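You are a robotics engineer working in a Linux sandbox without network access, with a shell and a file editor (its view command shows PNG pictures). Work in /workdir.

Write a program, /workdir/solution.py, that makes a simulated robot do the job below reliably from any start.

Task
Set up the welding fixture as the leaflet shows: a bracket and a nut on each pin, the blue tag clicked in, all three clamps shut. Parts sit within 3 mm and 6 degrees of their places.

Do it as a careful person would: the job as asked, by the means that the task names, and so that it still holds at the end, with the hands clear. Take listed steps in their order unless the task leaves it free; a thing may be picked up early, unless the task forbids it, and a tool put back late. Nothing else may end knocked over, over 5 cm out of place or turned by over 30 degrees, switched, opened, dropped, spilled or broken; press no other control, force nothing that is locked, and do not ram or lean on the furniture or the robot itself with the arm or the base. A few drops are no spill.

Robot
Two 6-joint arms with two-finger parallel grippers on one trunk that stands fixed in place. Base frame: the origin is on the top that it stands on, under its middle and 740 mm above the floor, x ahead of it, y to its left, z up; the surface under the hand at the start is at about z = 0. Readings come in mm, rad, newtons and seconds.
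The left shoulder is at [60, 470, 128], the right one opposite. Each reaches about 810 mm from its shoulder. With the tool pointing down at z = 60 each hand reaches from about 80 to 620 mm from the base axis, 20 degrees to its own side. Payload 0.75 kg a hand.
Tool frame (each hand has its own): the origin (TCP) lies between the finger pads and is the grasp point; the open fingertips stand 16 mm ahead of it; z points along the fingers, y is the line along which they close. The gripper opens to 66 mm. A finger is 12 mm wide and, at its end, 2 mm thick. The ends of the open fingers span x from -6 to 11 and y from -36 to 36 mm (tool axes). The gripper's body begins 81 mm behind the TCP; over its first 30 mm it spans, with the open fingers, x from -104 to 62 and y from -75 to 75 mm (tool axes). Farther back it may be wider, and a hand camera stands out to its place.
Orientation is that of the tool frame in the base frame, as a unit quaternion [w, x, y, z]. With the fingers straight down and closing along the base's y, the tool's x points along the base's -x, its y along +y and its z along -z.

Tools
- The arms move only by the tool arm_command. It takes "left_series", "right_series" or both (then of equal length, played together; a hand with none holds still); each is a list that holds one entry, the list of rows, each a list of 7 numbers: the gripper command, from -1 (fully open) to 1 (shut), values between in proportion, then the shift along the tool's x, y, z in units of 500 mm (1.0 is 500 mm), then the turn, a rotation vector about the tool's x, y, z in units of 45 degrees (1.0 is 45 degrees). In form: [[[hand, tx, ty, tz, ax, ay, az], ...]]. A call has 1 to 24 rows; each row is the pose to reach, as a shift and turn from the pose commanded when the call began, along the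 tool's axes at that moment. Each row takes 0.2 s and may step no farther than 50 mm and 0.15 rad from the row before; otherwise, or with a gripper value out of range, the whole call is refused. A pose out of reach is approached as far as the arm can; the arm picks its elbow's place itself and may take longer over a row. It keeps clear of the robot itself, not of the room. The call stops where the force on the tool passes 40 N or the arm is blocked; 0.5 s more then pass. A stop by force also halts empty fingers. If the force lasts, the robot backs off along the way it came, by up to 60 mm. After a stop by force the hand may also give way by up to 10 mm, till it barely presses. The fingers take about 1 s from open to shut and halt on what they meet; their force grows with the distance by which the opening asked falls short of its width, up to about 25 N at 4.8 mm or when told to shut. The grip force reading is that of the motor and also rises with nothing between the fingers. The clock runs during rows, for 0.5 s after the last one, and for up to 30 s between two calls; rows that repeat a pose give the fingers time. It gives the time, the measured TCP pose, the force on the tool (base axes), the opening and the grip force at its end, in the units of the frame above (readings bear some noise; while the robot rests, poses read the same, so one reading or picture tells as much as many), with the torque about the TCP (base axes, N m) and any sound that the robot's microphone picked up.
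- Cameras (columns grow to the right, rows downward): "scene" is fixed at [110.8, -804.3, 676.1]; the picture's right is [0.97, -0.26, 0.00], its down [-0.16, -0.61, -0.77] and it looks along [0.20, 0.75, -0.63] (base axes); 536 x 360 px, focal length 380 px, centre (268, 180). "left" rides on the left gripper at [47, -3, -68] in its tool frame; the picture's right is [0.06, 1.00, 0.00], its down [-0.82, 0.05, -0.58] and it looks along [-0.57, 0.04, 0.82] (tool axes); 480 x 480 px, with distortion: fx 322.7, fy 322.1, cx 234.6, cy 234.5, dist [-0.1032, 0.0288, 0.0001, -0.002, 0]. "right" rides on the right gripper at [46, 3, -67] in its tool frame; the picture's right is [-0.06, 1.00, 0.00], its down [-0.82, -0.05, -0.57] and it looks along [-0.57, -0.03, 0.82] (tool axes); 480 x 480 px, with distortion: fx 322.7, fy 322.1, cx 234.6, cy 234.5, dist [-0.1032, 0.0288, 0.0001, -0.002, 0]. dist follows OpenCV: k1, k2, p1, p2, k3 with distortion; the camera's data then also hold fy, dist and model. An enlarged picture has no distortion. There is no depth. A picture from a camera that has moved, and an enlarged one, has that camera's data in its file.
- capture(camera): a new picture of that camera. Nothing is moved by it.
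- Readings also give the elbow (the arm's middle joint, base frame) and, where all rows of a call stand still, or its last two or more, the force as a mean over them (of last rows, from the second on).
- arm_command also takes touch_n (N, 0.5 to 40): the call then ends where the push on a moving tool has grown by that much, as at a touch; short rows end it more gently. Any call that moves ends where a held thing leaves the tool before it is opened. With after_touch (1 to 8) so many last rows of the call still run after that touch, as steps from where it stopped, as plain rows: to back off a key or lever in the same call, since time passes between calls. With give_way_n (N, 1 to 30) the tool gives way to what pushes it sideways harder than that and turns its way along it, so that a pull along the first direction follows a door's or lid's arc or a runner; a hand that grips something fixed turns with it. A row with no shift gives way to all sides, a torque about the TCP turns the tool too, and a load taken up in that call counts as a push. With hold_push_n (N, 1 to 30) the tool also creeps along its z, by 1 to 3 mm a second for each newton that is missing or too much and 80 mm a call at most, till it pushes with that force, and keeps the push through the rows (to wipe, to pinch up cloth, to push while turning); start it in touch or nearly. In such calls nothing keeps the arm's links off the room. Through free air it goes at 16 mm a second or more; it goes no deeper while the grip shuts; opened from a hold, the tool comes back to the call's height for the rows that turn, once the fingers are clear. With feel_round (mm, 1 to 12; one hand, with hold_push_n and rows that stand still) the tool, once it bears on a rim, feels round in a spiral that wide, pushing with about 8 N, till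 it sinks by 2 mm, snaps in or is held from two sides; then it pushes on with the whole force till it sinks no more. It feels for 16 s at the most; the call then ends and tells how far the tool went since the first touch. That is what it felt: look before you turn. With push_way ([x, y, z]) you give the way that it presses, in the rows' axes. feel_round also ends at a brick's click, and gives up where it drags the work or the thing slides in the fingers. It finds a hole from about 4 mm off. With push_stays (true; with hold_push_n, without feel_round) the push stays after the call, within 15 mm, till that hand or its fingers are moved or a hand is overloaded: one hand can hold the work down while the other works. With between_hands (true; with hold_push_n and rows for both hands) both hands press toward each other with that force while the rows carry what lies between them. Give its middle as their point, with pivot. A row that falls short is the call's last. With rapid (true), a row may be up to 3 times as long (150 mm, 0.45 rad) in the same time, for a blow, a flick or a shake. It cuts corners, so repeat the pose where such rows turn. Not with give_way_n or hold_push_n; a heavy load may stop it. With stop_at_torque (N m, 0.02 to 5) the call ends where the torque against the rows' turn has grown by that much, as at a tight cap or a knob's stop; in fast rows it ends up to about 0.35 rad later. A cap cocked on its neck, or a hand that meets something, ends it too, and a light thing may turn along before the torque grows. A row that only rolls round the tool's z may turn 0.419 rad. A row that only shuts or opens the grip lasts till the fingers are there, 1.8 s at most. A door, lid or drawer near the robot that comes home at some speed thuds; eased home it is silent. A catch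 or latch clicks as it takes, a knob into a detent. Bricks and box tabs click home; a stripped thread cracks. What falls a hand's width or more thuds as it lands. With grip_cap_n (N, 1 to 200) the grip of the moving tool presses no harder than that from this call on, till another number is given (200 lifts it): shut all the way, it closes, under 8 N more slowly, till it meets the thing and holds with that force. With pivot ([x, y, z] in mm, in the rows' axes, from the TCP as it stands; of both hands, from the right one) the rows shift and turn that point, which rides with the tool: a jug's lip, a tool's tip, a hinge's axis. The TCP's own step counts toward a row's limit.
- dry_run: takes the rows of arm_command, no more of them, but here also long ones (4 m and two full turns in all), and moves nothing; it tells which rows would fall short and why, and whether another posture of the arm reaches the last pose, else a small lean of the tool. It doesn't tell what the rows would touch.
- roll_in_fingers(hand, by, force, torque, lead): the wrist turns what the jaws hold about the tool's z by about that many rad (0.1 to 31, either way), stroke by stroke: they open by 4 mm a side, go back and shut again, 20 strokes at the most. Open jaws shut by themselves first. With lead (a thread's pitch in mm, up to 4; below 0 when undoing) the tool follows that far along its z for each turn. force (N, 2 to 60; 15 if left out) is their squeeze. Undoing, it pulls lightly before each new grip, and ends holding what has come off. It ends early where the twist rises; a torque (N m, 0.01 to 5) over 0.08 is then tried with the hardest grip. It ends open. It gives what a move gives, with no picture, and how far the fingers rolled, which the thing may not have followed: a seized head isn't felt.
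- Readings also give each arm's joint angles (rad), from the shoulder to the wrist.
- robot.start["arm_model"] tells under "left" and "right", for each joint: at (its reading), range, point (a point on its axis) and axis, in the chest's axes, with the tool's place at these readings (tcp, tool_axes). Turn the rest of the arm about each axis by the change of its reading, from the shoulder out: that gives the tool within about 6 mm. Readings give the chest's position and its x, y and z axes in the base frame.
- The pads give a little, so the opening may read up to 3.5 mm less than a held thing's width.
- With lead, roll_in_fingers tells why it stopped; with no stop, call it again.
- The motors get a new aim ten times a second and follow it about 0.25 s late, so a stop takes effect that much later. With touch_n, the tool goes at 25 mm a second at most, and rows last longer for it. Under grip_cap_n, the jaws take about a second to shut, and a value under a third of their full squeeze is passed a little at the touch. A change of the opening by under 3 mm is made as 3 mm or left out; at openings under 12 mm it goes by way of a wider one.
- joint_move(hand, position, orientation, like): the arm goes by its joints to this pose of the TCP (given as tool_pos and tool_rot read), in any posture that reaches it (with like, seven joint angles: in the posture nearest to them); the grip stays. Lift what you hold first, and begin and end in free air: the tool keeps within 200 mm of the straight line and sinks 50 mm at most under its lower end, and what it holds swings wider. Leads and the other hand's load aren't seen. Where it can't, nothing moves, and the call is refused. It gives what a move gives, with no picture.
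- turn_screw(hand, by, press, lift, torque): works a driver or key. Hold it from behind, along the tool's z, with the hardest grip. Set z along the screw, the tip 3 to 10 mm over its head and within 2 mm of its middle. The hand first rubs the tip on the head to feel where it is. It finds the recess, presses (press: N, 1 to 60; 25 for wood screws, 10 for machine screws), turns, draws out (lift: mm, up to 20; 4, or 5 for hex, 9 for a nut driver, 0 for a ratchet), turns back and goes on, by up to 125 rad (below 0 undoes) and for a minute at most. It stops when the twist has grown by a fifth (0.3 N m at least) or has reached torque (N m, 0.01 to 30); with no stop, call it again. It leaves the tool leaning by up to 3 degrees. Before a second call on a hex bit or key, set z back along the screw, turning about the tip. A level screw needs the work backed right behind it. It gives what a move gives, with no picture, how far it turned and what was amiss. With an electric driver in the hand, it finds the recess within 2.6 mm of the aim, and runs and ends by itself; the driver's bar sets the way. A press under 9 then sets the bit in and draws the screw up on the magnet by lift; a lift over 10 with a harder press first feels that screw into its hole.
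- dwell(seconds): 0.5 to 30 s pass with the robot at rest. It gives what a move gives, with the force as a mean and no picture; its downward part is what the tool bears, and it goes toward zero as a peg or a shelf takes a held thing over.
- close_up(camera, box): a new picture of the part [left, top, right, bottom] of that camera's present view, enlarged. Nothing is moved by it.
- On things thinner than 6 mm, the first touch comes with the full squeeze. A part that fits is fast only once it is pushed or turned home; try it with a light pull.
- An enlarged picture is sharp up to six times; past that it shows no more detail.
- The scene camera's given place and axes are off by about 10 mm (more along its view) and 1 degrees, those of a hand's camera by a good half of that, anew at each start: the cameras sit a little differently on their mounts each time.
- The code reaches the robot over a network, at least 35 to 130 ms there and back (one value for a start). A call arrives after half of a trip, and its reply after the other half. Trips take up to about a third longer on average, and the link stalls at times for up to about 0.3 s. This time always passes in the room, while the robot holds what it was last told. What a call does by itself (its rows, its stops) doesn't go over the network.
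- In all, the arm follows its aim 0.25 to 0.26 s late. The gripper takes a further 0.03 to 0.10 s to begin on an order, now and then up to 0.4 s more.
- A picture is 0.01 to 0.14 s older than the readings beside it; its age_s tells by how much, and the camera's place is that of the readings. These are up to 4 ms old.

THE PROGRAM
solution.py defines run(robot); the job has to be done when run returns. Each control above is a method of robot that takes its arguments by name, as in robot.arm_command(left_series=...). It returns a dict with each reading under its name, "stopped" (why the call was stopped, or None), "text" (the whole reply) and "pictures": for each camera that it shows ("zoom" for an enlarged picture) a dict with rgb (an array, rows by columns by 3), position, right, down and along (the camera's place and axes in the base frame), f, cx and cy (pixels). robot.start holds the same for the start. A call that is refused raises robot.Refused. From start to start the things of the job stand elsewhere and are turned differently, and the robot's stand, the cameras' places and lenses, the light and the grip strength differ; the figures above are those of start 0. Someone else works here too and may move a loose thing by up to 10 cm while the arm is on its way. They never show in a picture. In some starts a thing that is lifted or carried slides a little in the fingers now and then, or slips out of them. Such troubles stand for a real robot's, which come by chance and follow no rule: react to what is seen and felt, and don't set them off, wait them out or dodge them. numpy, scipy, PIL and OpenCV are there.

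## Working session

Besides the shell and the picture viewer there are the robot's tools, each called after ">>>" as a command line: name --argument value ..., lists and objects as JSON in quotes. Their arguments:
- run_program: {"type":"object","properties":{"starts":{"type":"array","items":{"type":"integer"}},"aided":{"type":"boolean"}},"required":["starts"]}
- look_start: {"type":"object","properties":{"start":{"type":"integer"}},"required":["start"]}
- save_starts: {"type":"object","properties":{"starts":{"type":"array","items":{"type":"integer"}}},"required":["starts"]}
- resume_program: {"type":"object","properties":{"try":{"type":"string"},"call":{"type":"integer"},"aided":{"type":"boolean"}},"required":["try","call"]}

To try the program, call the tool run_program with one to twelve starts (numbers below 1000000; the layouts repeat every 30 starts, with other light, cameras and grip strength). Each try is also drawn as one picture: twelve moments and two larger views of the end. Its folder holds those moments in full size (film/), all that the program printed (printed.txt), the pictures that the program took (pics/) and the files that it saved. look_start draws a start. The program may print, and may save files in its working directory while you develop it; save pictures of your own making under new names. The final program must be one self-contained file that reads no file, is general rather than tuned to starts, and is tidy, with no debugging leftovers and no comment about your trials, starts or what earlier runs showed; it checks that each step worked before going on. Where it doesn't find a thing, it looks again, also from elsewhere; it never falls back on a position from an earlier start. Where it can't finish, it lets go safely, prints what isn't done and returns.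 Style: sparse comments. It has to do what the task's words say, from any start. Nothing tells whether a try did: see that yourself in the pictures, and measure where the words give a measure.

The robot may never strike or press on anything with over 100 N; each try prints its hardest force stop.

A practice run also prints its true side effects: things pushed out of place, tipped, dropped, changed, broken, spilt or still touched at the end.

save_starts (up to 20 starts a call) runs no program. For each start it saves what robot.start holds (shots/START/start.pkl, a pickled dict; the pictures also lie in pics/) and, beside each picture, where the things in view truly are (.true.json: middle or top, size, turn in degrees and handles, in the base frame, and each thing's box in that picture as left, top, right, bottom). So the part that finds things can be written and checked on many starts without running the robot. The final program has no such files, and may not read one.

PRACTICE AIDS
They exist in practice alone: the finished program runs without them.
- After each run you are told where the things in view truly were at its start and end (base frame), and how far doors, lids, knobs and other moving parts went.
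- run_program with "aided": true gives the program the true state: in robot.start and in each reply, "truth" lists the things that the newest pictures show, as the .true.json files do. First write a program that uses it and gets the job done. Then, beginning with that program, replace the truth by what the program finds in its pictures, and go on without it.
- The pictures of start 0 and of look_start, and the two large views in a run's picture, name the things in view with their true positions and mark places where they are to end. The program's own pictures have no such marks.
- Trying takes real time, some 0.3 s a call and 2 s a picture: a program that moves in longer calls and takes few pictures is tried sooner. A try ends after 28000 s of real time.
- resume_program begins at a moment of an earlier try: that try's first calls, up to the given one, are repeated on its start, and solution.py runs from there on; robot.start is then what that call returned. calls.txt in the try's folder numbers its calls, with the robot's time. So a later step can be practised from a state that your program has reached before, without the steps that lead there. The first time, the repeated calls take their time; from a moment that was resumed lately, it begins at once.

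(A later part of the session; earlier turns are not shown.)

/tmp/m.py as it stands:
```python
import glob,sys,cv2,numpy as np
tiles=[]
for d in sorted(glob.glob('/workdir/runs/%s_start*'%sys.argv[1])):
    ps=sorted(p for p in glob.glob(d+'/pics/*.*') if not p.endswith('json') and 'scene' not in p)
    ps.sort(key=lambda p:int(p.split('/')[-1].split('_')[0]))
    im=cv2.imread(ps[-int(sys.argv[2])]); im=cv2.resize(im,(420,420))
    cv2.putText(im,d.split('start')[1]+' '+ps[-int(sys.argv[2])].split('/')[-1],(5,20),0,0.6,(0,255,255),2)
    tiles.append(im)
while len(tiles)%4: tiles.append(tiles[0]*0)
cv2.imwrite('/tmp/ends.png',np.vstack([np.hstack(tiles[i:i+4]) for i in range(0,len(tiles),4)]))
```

```bash
cd /workdir; python3 /tmp/m.py 070 1; f=$(ls shots/*/pics/*.true.json | head -1); echo $f; head -c 700 $f; echo; grep -n -i -E "nut" solution.py | head -80; tail -3 runs/070_start1040/calls.txt; ls runs/070_start1040/pics | sort -n | tail -24
```

```text
shots/0/pics/000_left.true.json
{"time_s": 0.0, "things": [{"name": "copper electrode", "centre": [330.0, -324.0, 15.0], "size": [30.0, 30.0, 30.0], "yaw": 168.0, "tilt": 0, "foot_top_z": [0.0, 30.0]}, {"name": "black locating pin", "centre": [260.0, -212.0, 31.0], "size": [12.0, 12.0, 53.0], "yaw": -85.0, "tilt": 0, "foot_top_z": [4.0, 57.0]}, {"name": "white rest block", "centre": [130.0, -66.0, 21.0], "size": [79.0, 24.0, 42.0], "yaw": 174.0, "tilt": 0, "foot_top_z": [0.0, 42.0]}, {"name": "weld nut", "centre": [257.0, -176.0, 24.0], "size": [17.0, 20.0, 8.0], "yaw": -85.0, "tilt": 0, "foot_top_z": [20.0, 28.0], "box": [-19, 23, -13, 40]}, {"name": "copper electrode", "centre": [506.0, -18.0, 15.0], "size": [30.0, 30.0,
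1:"""Sets up the welding fixture: tag, electrodes, pins, rest blocks, brackets, nuts, clamps.
349:NUT = Shape([drum(9.8, 0, 8, sides=6)], [ring(9.8, 8, sides=6), ring(5.4, 8), ring(9.8, 0, sides=6)], step=1)
425:    Kind("nut", NUT, "any", math.pi / 3, grasps([(0, 0, 1.8, 8)], 17, 0.45)),
1200:COUNTS = {"tag": 1, "electrode": 3, "pin": 3, "block": 3, "bracket": 3, "nut": 3, "holder": 1}
1216:                      for name, x, z in (("pin", 18, PIN_SEAT), ("nut", -18, HOLDER_TOP)) for y in HOLDER_ROW]
1352:        """Finds which row of the holder has the pins and which the nuts."""
1536:    nuts = [Place("nut", pin.nominal @ shift(z=33), 20, pin) for pin in pins]
1537:    return [tag] + electrodes + pins + blocks + brackets + nuts
855 1123.7 s arm_command
856 1124.8 s dwell
857 1124.8 s capture
801_zoom.json
801_zoom.png
809_zoom.json
809_zoom.png
812_zoom.json
812_zoom.png
814_zoom.json
814_zoom.png
817_zoom.json
817_zoom.png
823_zoom.json
823_zoom.png
826_zoom.json
826_zoom.png
835_zoom.json
835_zoom.png
858_right.json
858_right.png
882_right.json
882_right.png
909_left.json
909_left.png
912_left.json
912_left.png
```

View /tmp/ends.png

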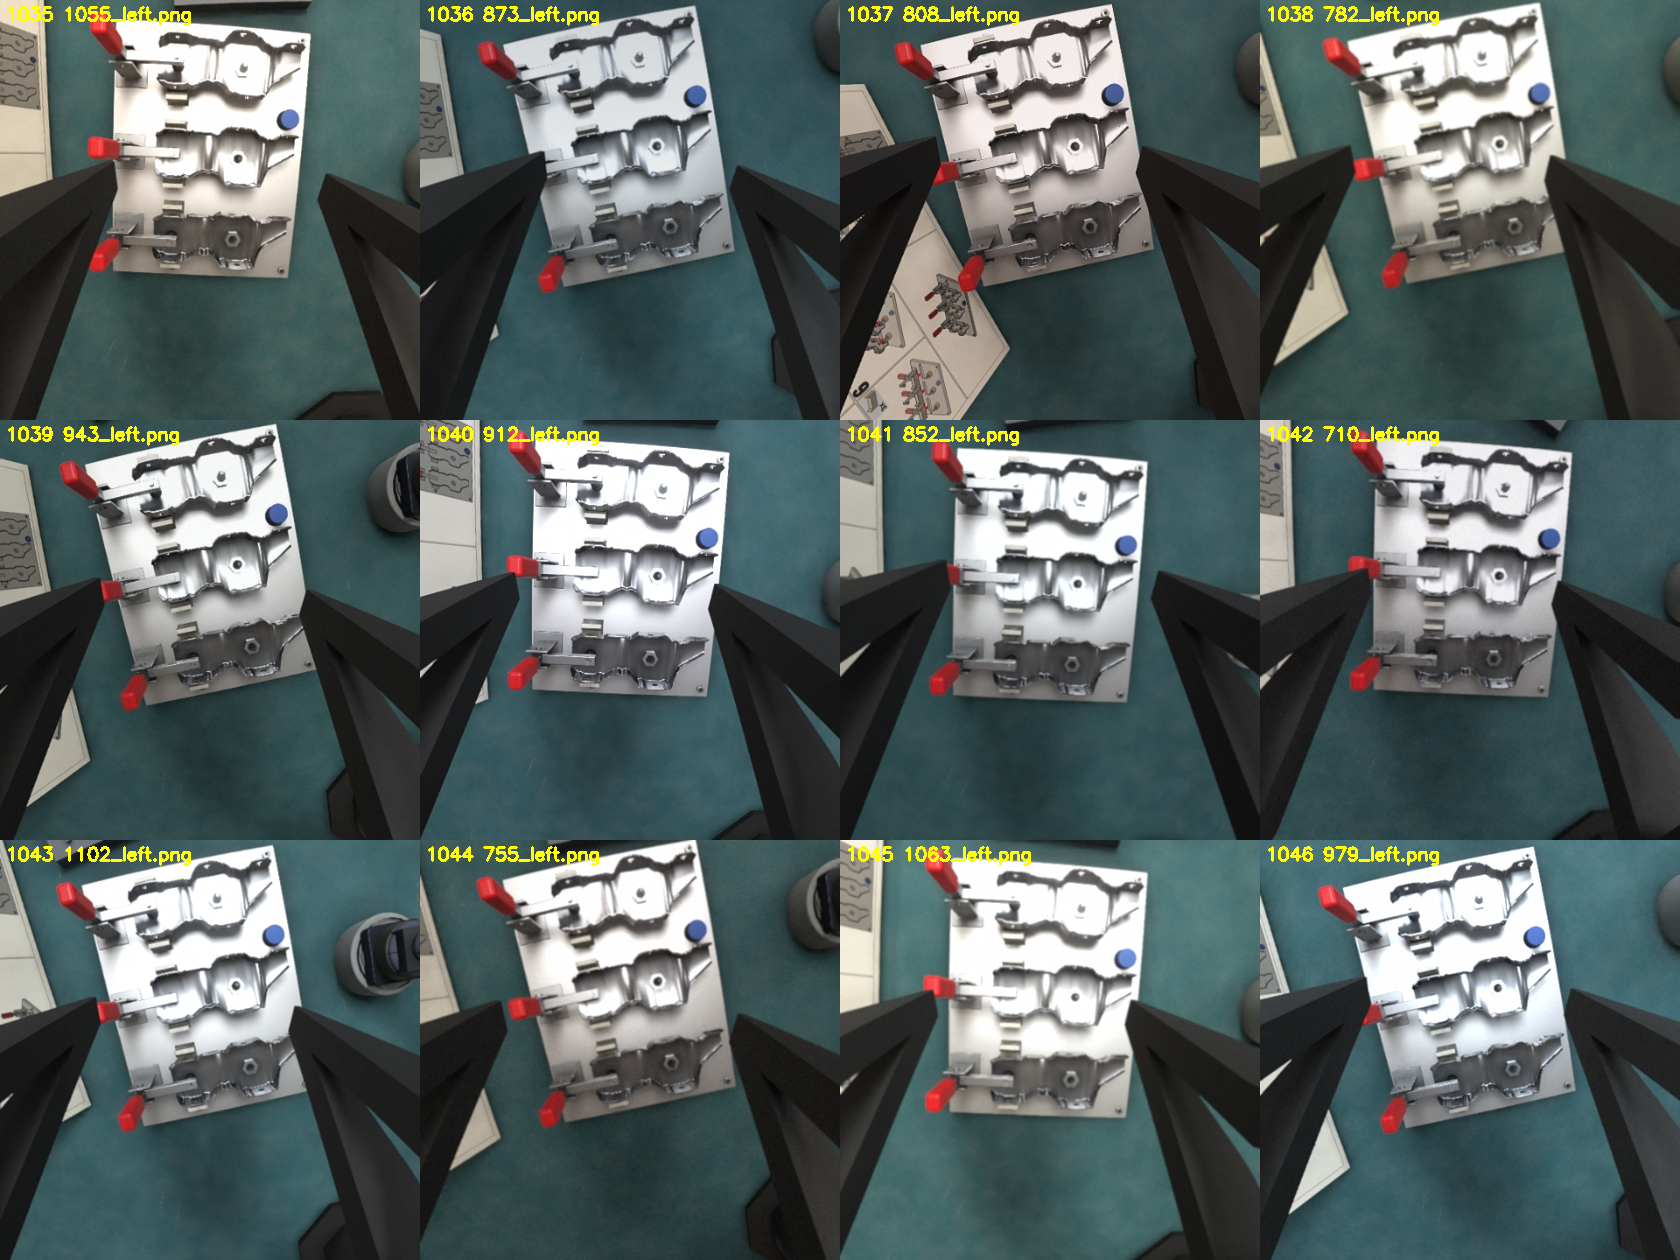

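View /workdir/runs/070_start1040/film.png

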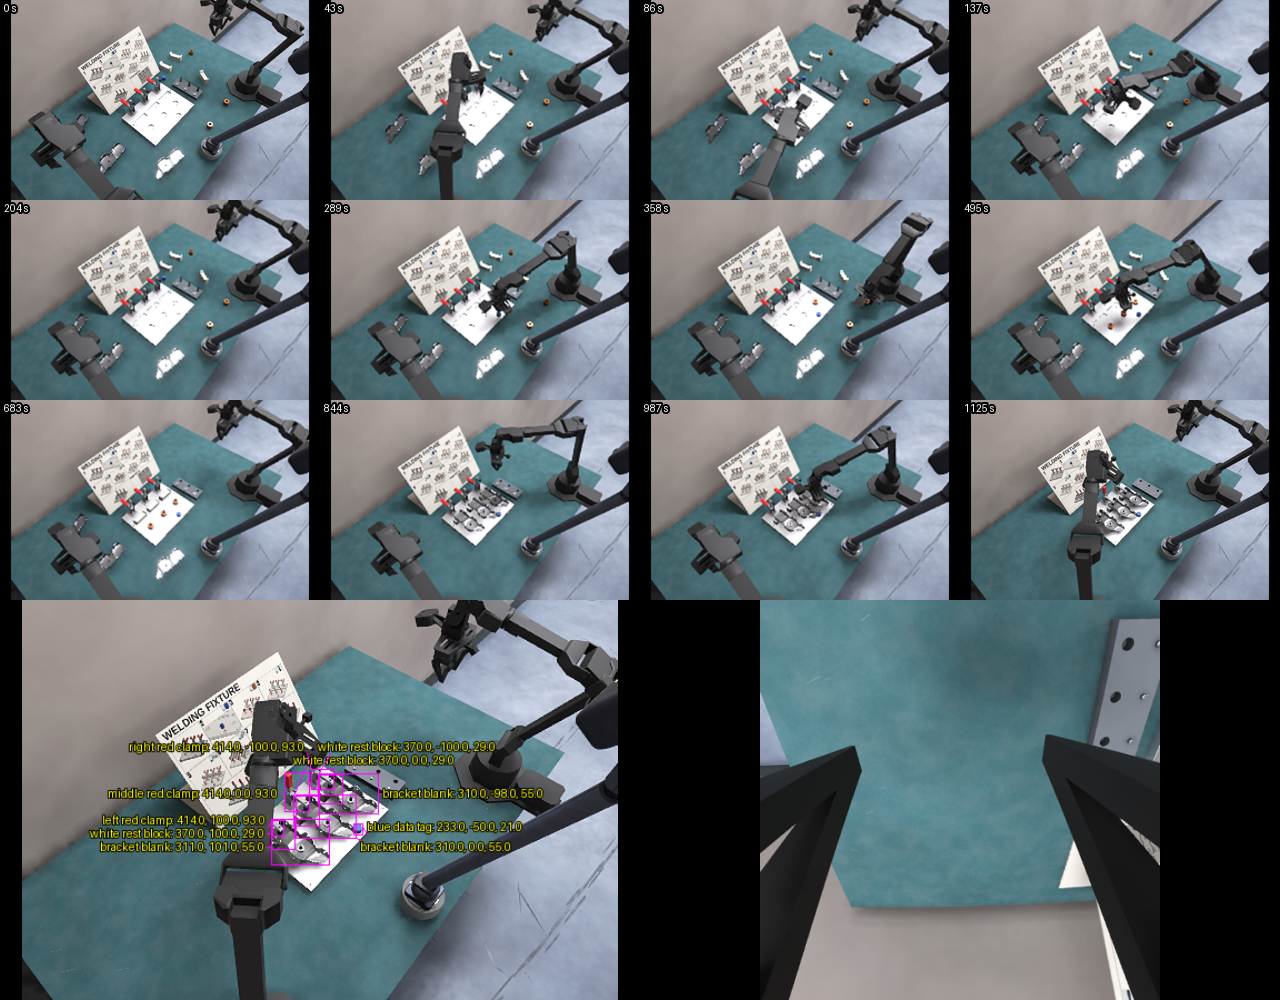

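```bash
cd /workdir; sed -n 325,352p solution.py; sed -n 1505,1540p solution.py; grep -n -E "def (put|seat|insert|place|set_|lower|verify|check|sits)[a-z_]*" solution.py; python3 - <<'E'
import glob,cv2,numpy as np
ps=sorted(glob.glob('/workdir/runs/070_start1040/pics/*.png'),key=lambda p:int(p.split('/')[-1].split('_')[0]))
ps=[p for p in ps if int(p.split('/')[-1].split('_')[0])>=735][:24]
t=[]
for p in ps:
    im=cv2.resize(cv2.imread(p),(300,300)); cv2.putText(im,p.split('/')[-1],(4,18),0,0.55,(0,255,255),2); t.append(im)
while len(t)%6: t.append(t[0]*0)
cv2.imwrite('/tmp/n1040.png',np.vstack([np.hstack(t[i:i+6]) for i in range(0,len(t),6)]))
E
```

```text
PLATE = Shape([box(-85, 155, -160, 160, 0, TOP)], [frame(-85, 155, -160, 160, TOP)],
              [ring(12.8, TOP, *TAG_PLACE)] + [ring(15.8, TOP, 0, y) for y in STATIONS]
              + [frame(SLOT_X - 12.6, SLOT_X + 12.6, y - 40.2, y + 40.2, TOP) for y in STATIONS], step=6)
CLAMP_FOOT = Shape([box(-17, 17, -22, 22, TOP, TOP + 3), box(-12, 12, -11, 11, TOP, 74)])
# About the pivot, as it stands when open: arm, pad, bolt and stem, and the handle.
LEVER_ARM = Shape([box(-5, 5, -5, 5, 0, 67), apply(shift(z=58) @ ry(math.pi / 2), drum(7, -24.5, -15.5)),
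                   box(-16, 11, -3, 3, 55, 61), box(0, 25, -4, 4, -4, 4)])
HANDLE = Shape([box(25, 77, -9, 9, -6.5, 6.5)])
LEVER = Shape(LEVER_ARM.pieces + HANDLE.pieces, [frame(26, 76, -8.5, 8.5, z) for z in (-6, 6)], slack=0.8)
LEAFLET = Shape([[(x, y, z) for x, z in ((0, 0), (193, 0), (193, 265)) for y in (-210, 210)]],
                [[(0, -210, 2), (191, -210, 265), (191, 210, 265), (0, 210, 2), (0, -210, 2)]], step=8)
MAST = Shape([drum(50, 0, 120), drum(28, 120, 900)])
MAST_ZONE = Shape([drum(50, 0, 900), box(-400, 0, -50, 50, 0, 900)])
WALLS = Shape([box(-400, 800, 660, 700, 0, 900)]), Shape([box(780, 820, -900, 700, 0, 900)])
CLUTTER = Shape([box(-900, 900, -900, 900, 0, 36)])
ARM_FOOT = Shape([drum(108, 0, 30), drum(72, 30, 160)])
ARM_ZONE = Shape([drum(108, 0, 170), drum(108, 170, 215, 70)])
HOLDER = Shape([box(-34, 34, -85, 85, 0, HOLDER_TOP)],
               [frame(-34, 34, -85, 85, HOLDER_TOP), frame(-34, 34, -85, 85, 0)], step=4)
TAG = Shape([puck(12, 25)], [ring(12, 1.2), ring(12, 23.8)], barrels=[(12, 1.2, 12, 23.8)], step=1.5)
ELECTRODE = Shape([puck(15, 30)], [ring(15, 1), ring(15, 29)] + [ring(r, z) for r in (7.4, 14) for z in (0, 30)],
                  barrels=[(15, 1, 15, 29)], step=1.5)
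PIN = Shape([drum(6, 0, 29), drum(4.4, 29, 47), drum(4.4, 47, 53, 2)], [ring(6, 0.7), ring(6, 29), ring(2, 53)],
            [ring(4.4, 47)], [(6, 1, 6, 29), (4.4, 29, 4.4, 47), (4.4, 47, 2, 53)], step=1)
NUT = Shape([drum(9.8, 0, 8, sides=6)], [ring(9.8, 8, sides=6), ring(5.4, 8), ring(9.8, 0, sides=6)], step=1)
BLOCK = block_shape()
BRACKET = bracket_shape()

    def __init__(self, name, pose, depth, on=None, rim=None):
        self.kind, self.nominal, self.depth, self.on = KINDS[name], pose, depth, on
        self.rim = rim and Shape([np.r_[rim, np.array(rim) - UP]], [rim], step=1)
        self.part = None

    @property
    def pose(self):
        pose = self.nominal.copy()
        if self.on and self.on.part:
            pose[:2, 3] = self.on.part.pose[:2, 3]
        return pose


class Load:
    """A part in the fingers, and its seat in the tool's frame."""

    def __init__(self, part, grasp, seat):
        self.part, self.width, self.firm, self.seat = part, grasp.width, grasp.firm, seat

    def grasps(self, depth):
        return [Grasp(shift(z=drop) @ inv(self.seat), self.width, 0.0, self.firm, drop)
                for drop in (0, 2, 4, 7, 10, 14) if drop <= max(2, depth / 2)]


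def fixture_places():
    tag = Place("tag", shift(*TAG_PLACE, TOP - 9), 9, rim=ring(12.8, 9).tolist())
    electrodes = [Place("electrode", shift(0, y, TOP - 10), 10, rim=ring(15.8, 10).tolist()) for y in STATIONS]
    pins = [Place("pin", under.nominal, 30, under) for under in electrodes]
    blocks = [Place("block", shift(SLOT_X, y, TOP - 10) @ rz(math.pi / 2), 10, rim=frame(-40.2, 40.2, -12.6, 12.6, 10))
              for y in STATIONS]
    brackets = [Place("bracket", pin.nominal @ shift(z=30) @ rz(math.pi), 23, pin) for pin in pins]
    nuts = [Place("nut", pin.nominal @ shift(z=33), 20, pin) for pin in pins]
    return [tag] + electrodes + pins + blocks + brackets + nuts


class Job(Bench):
828:    def set_calibration(self, values):
1157:    def place_stand(self):
1700:    def put(self, berth, place):
1741:    def lower(self, berth, aside=(0, 0), slack=2.3):
1964:    def set_down(self, arm):
```

View /tmp/n1040.png

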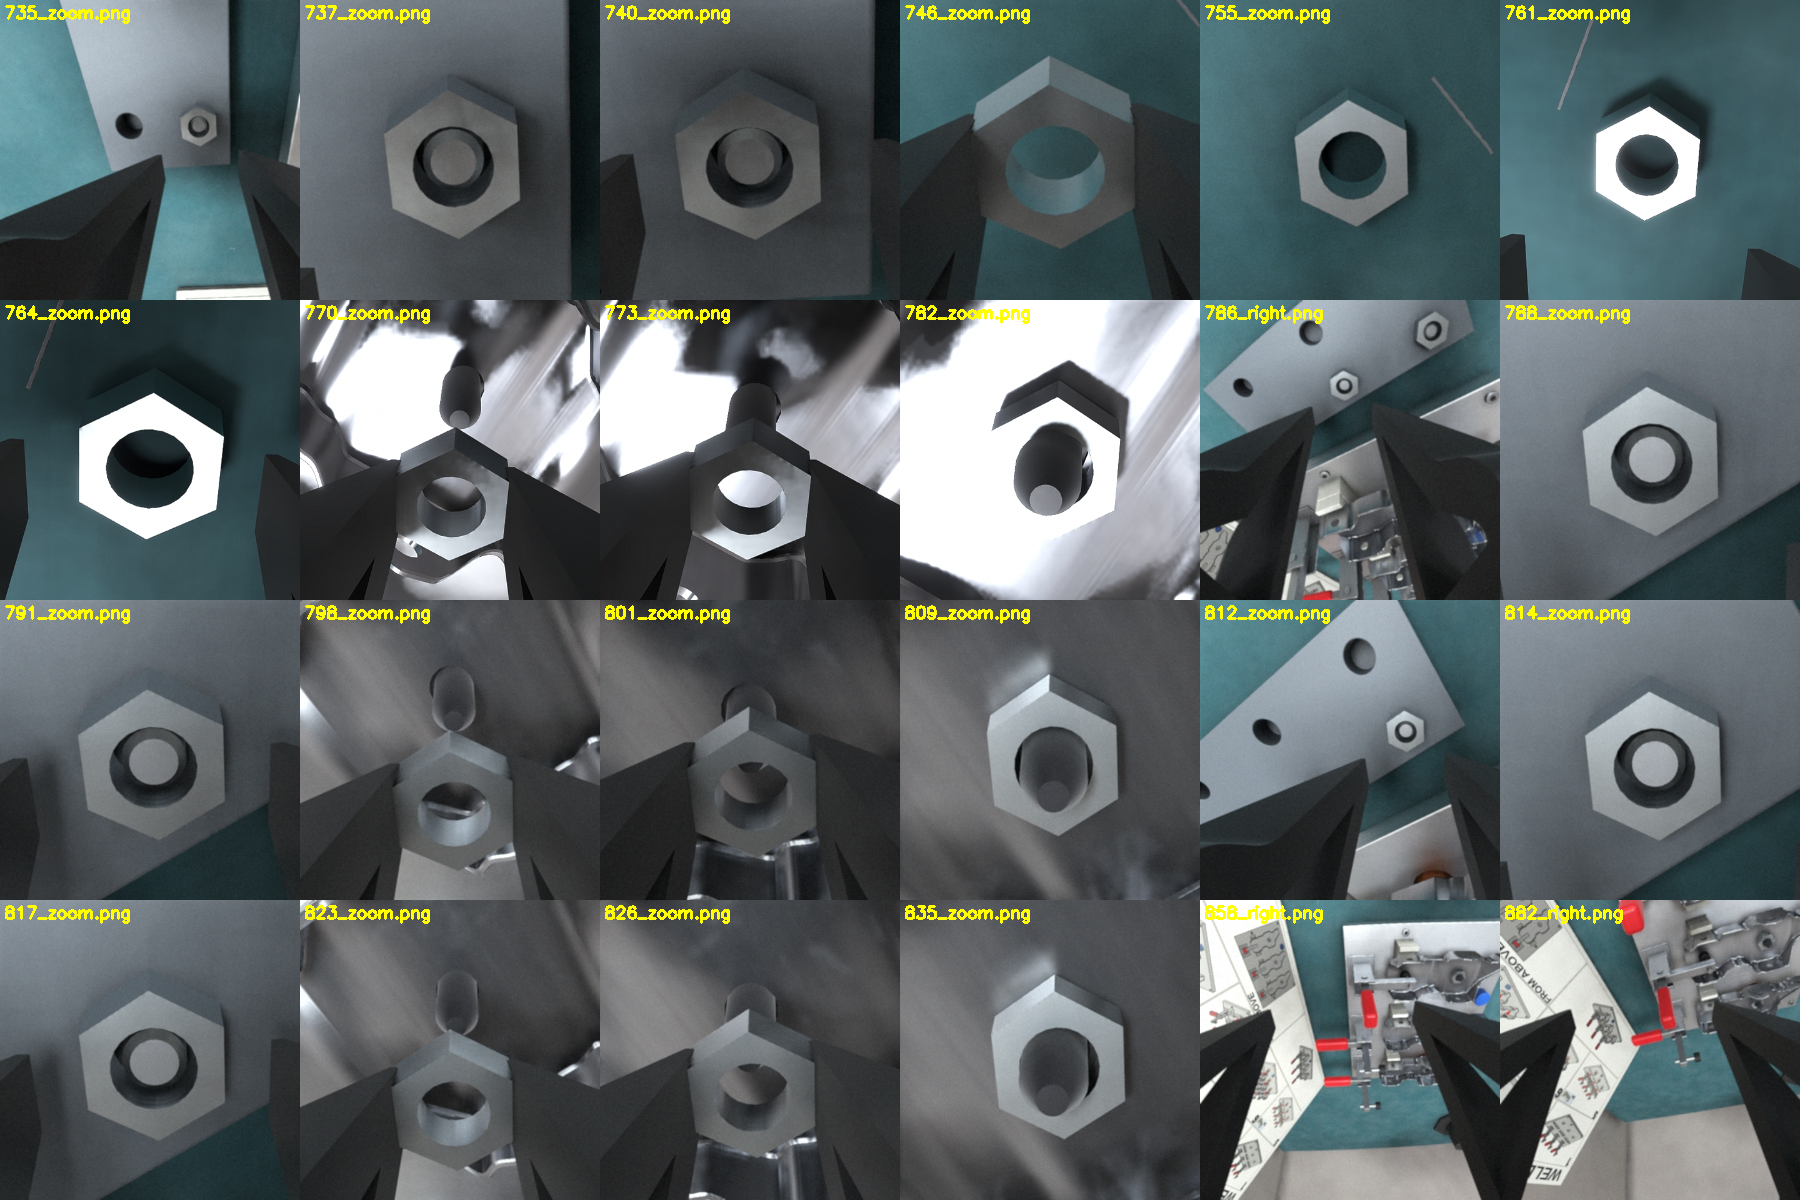

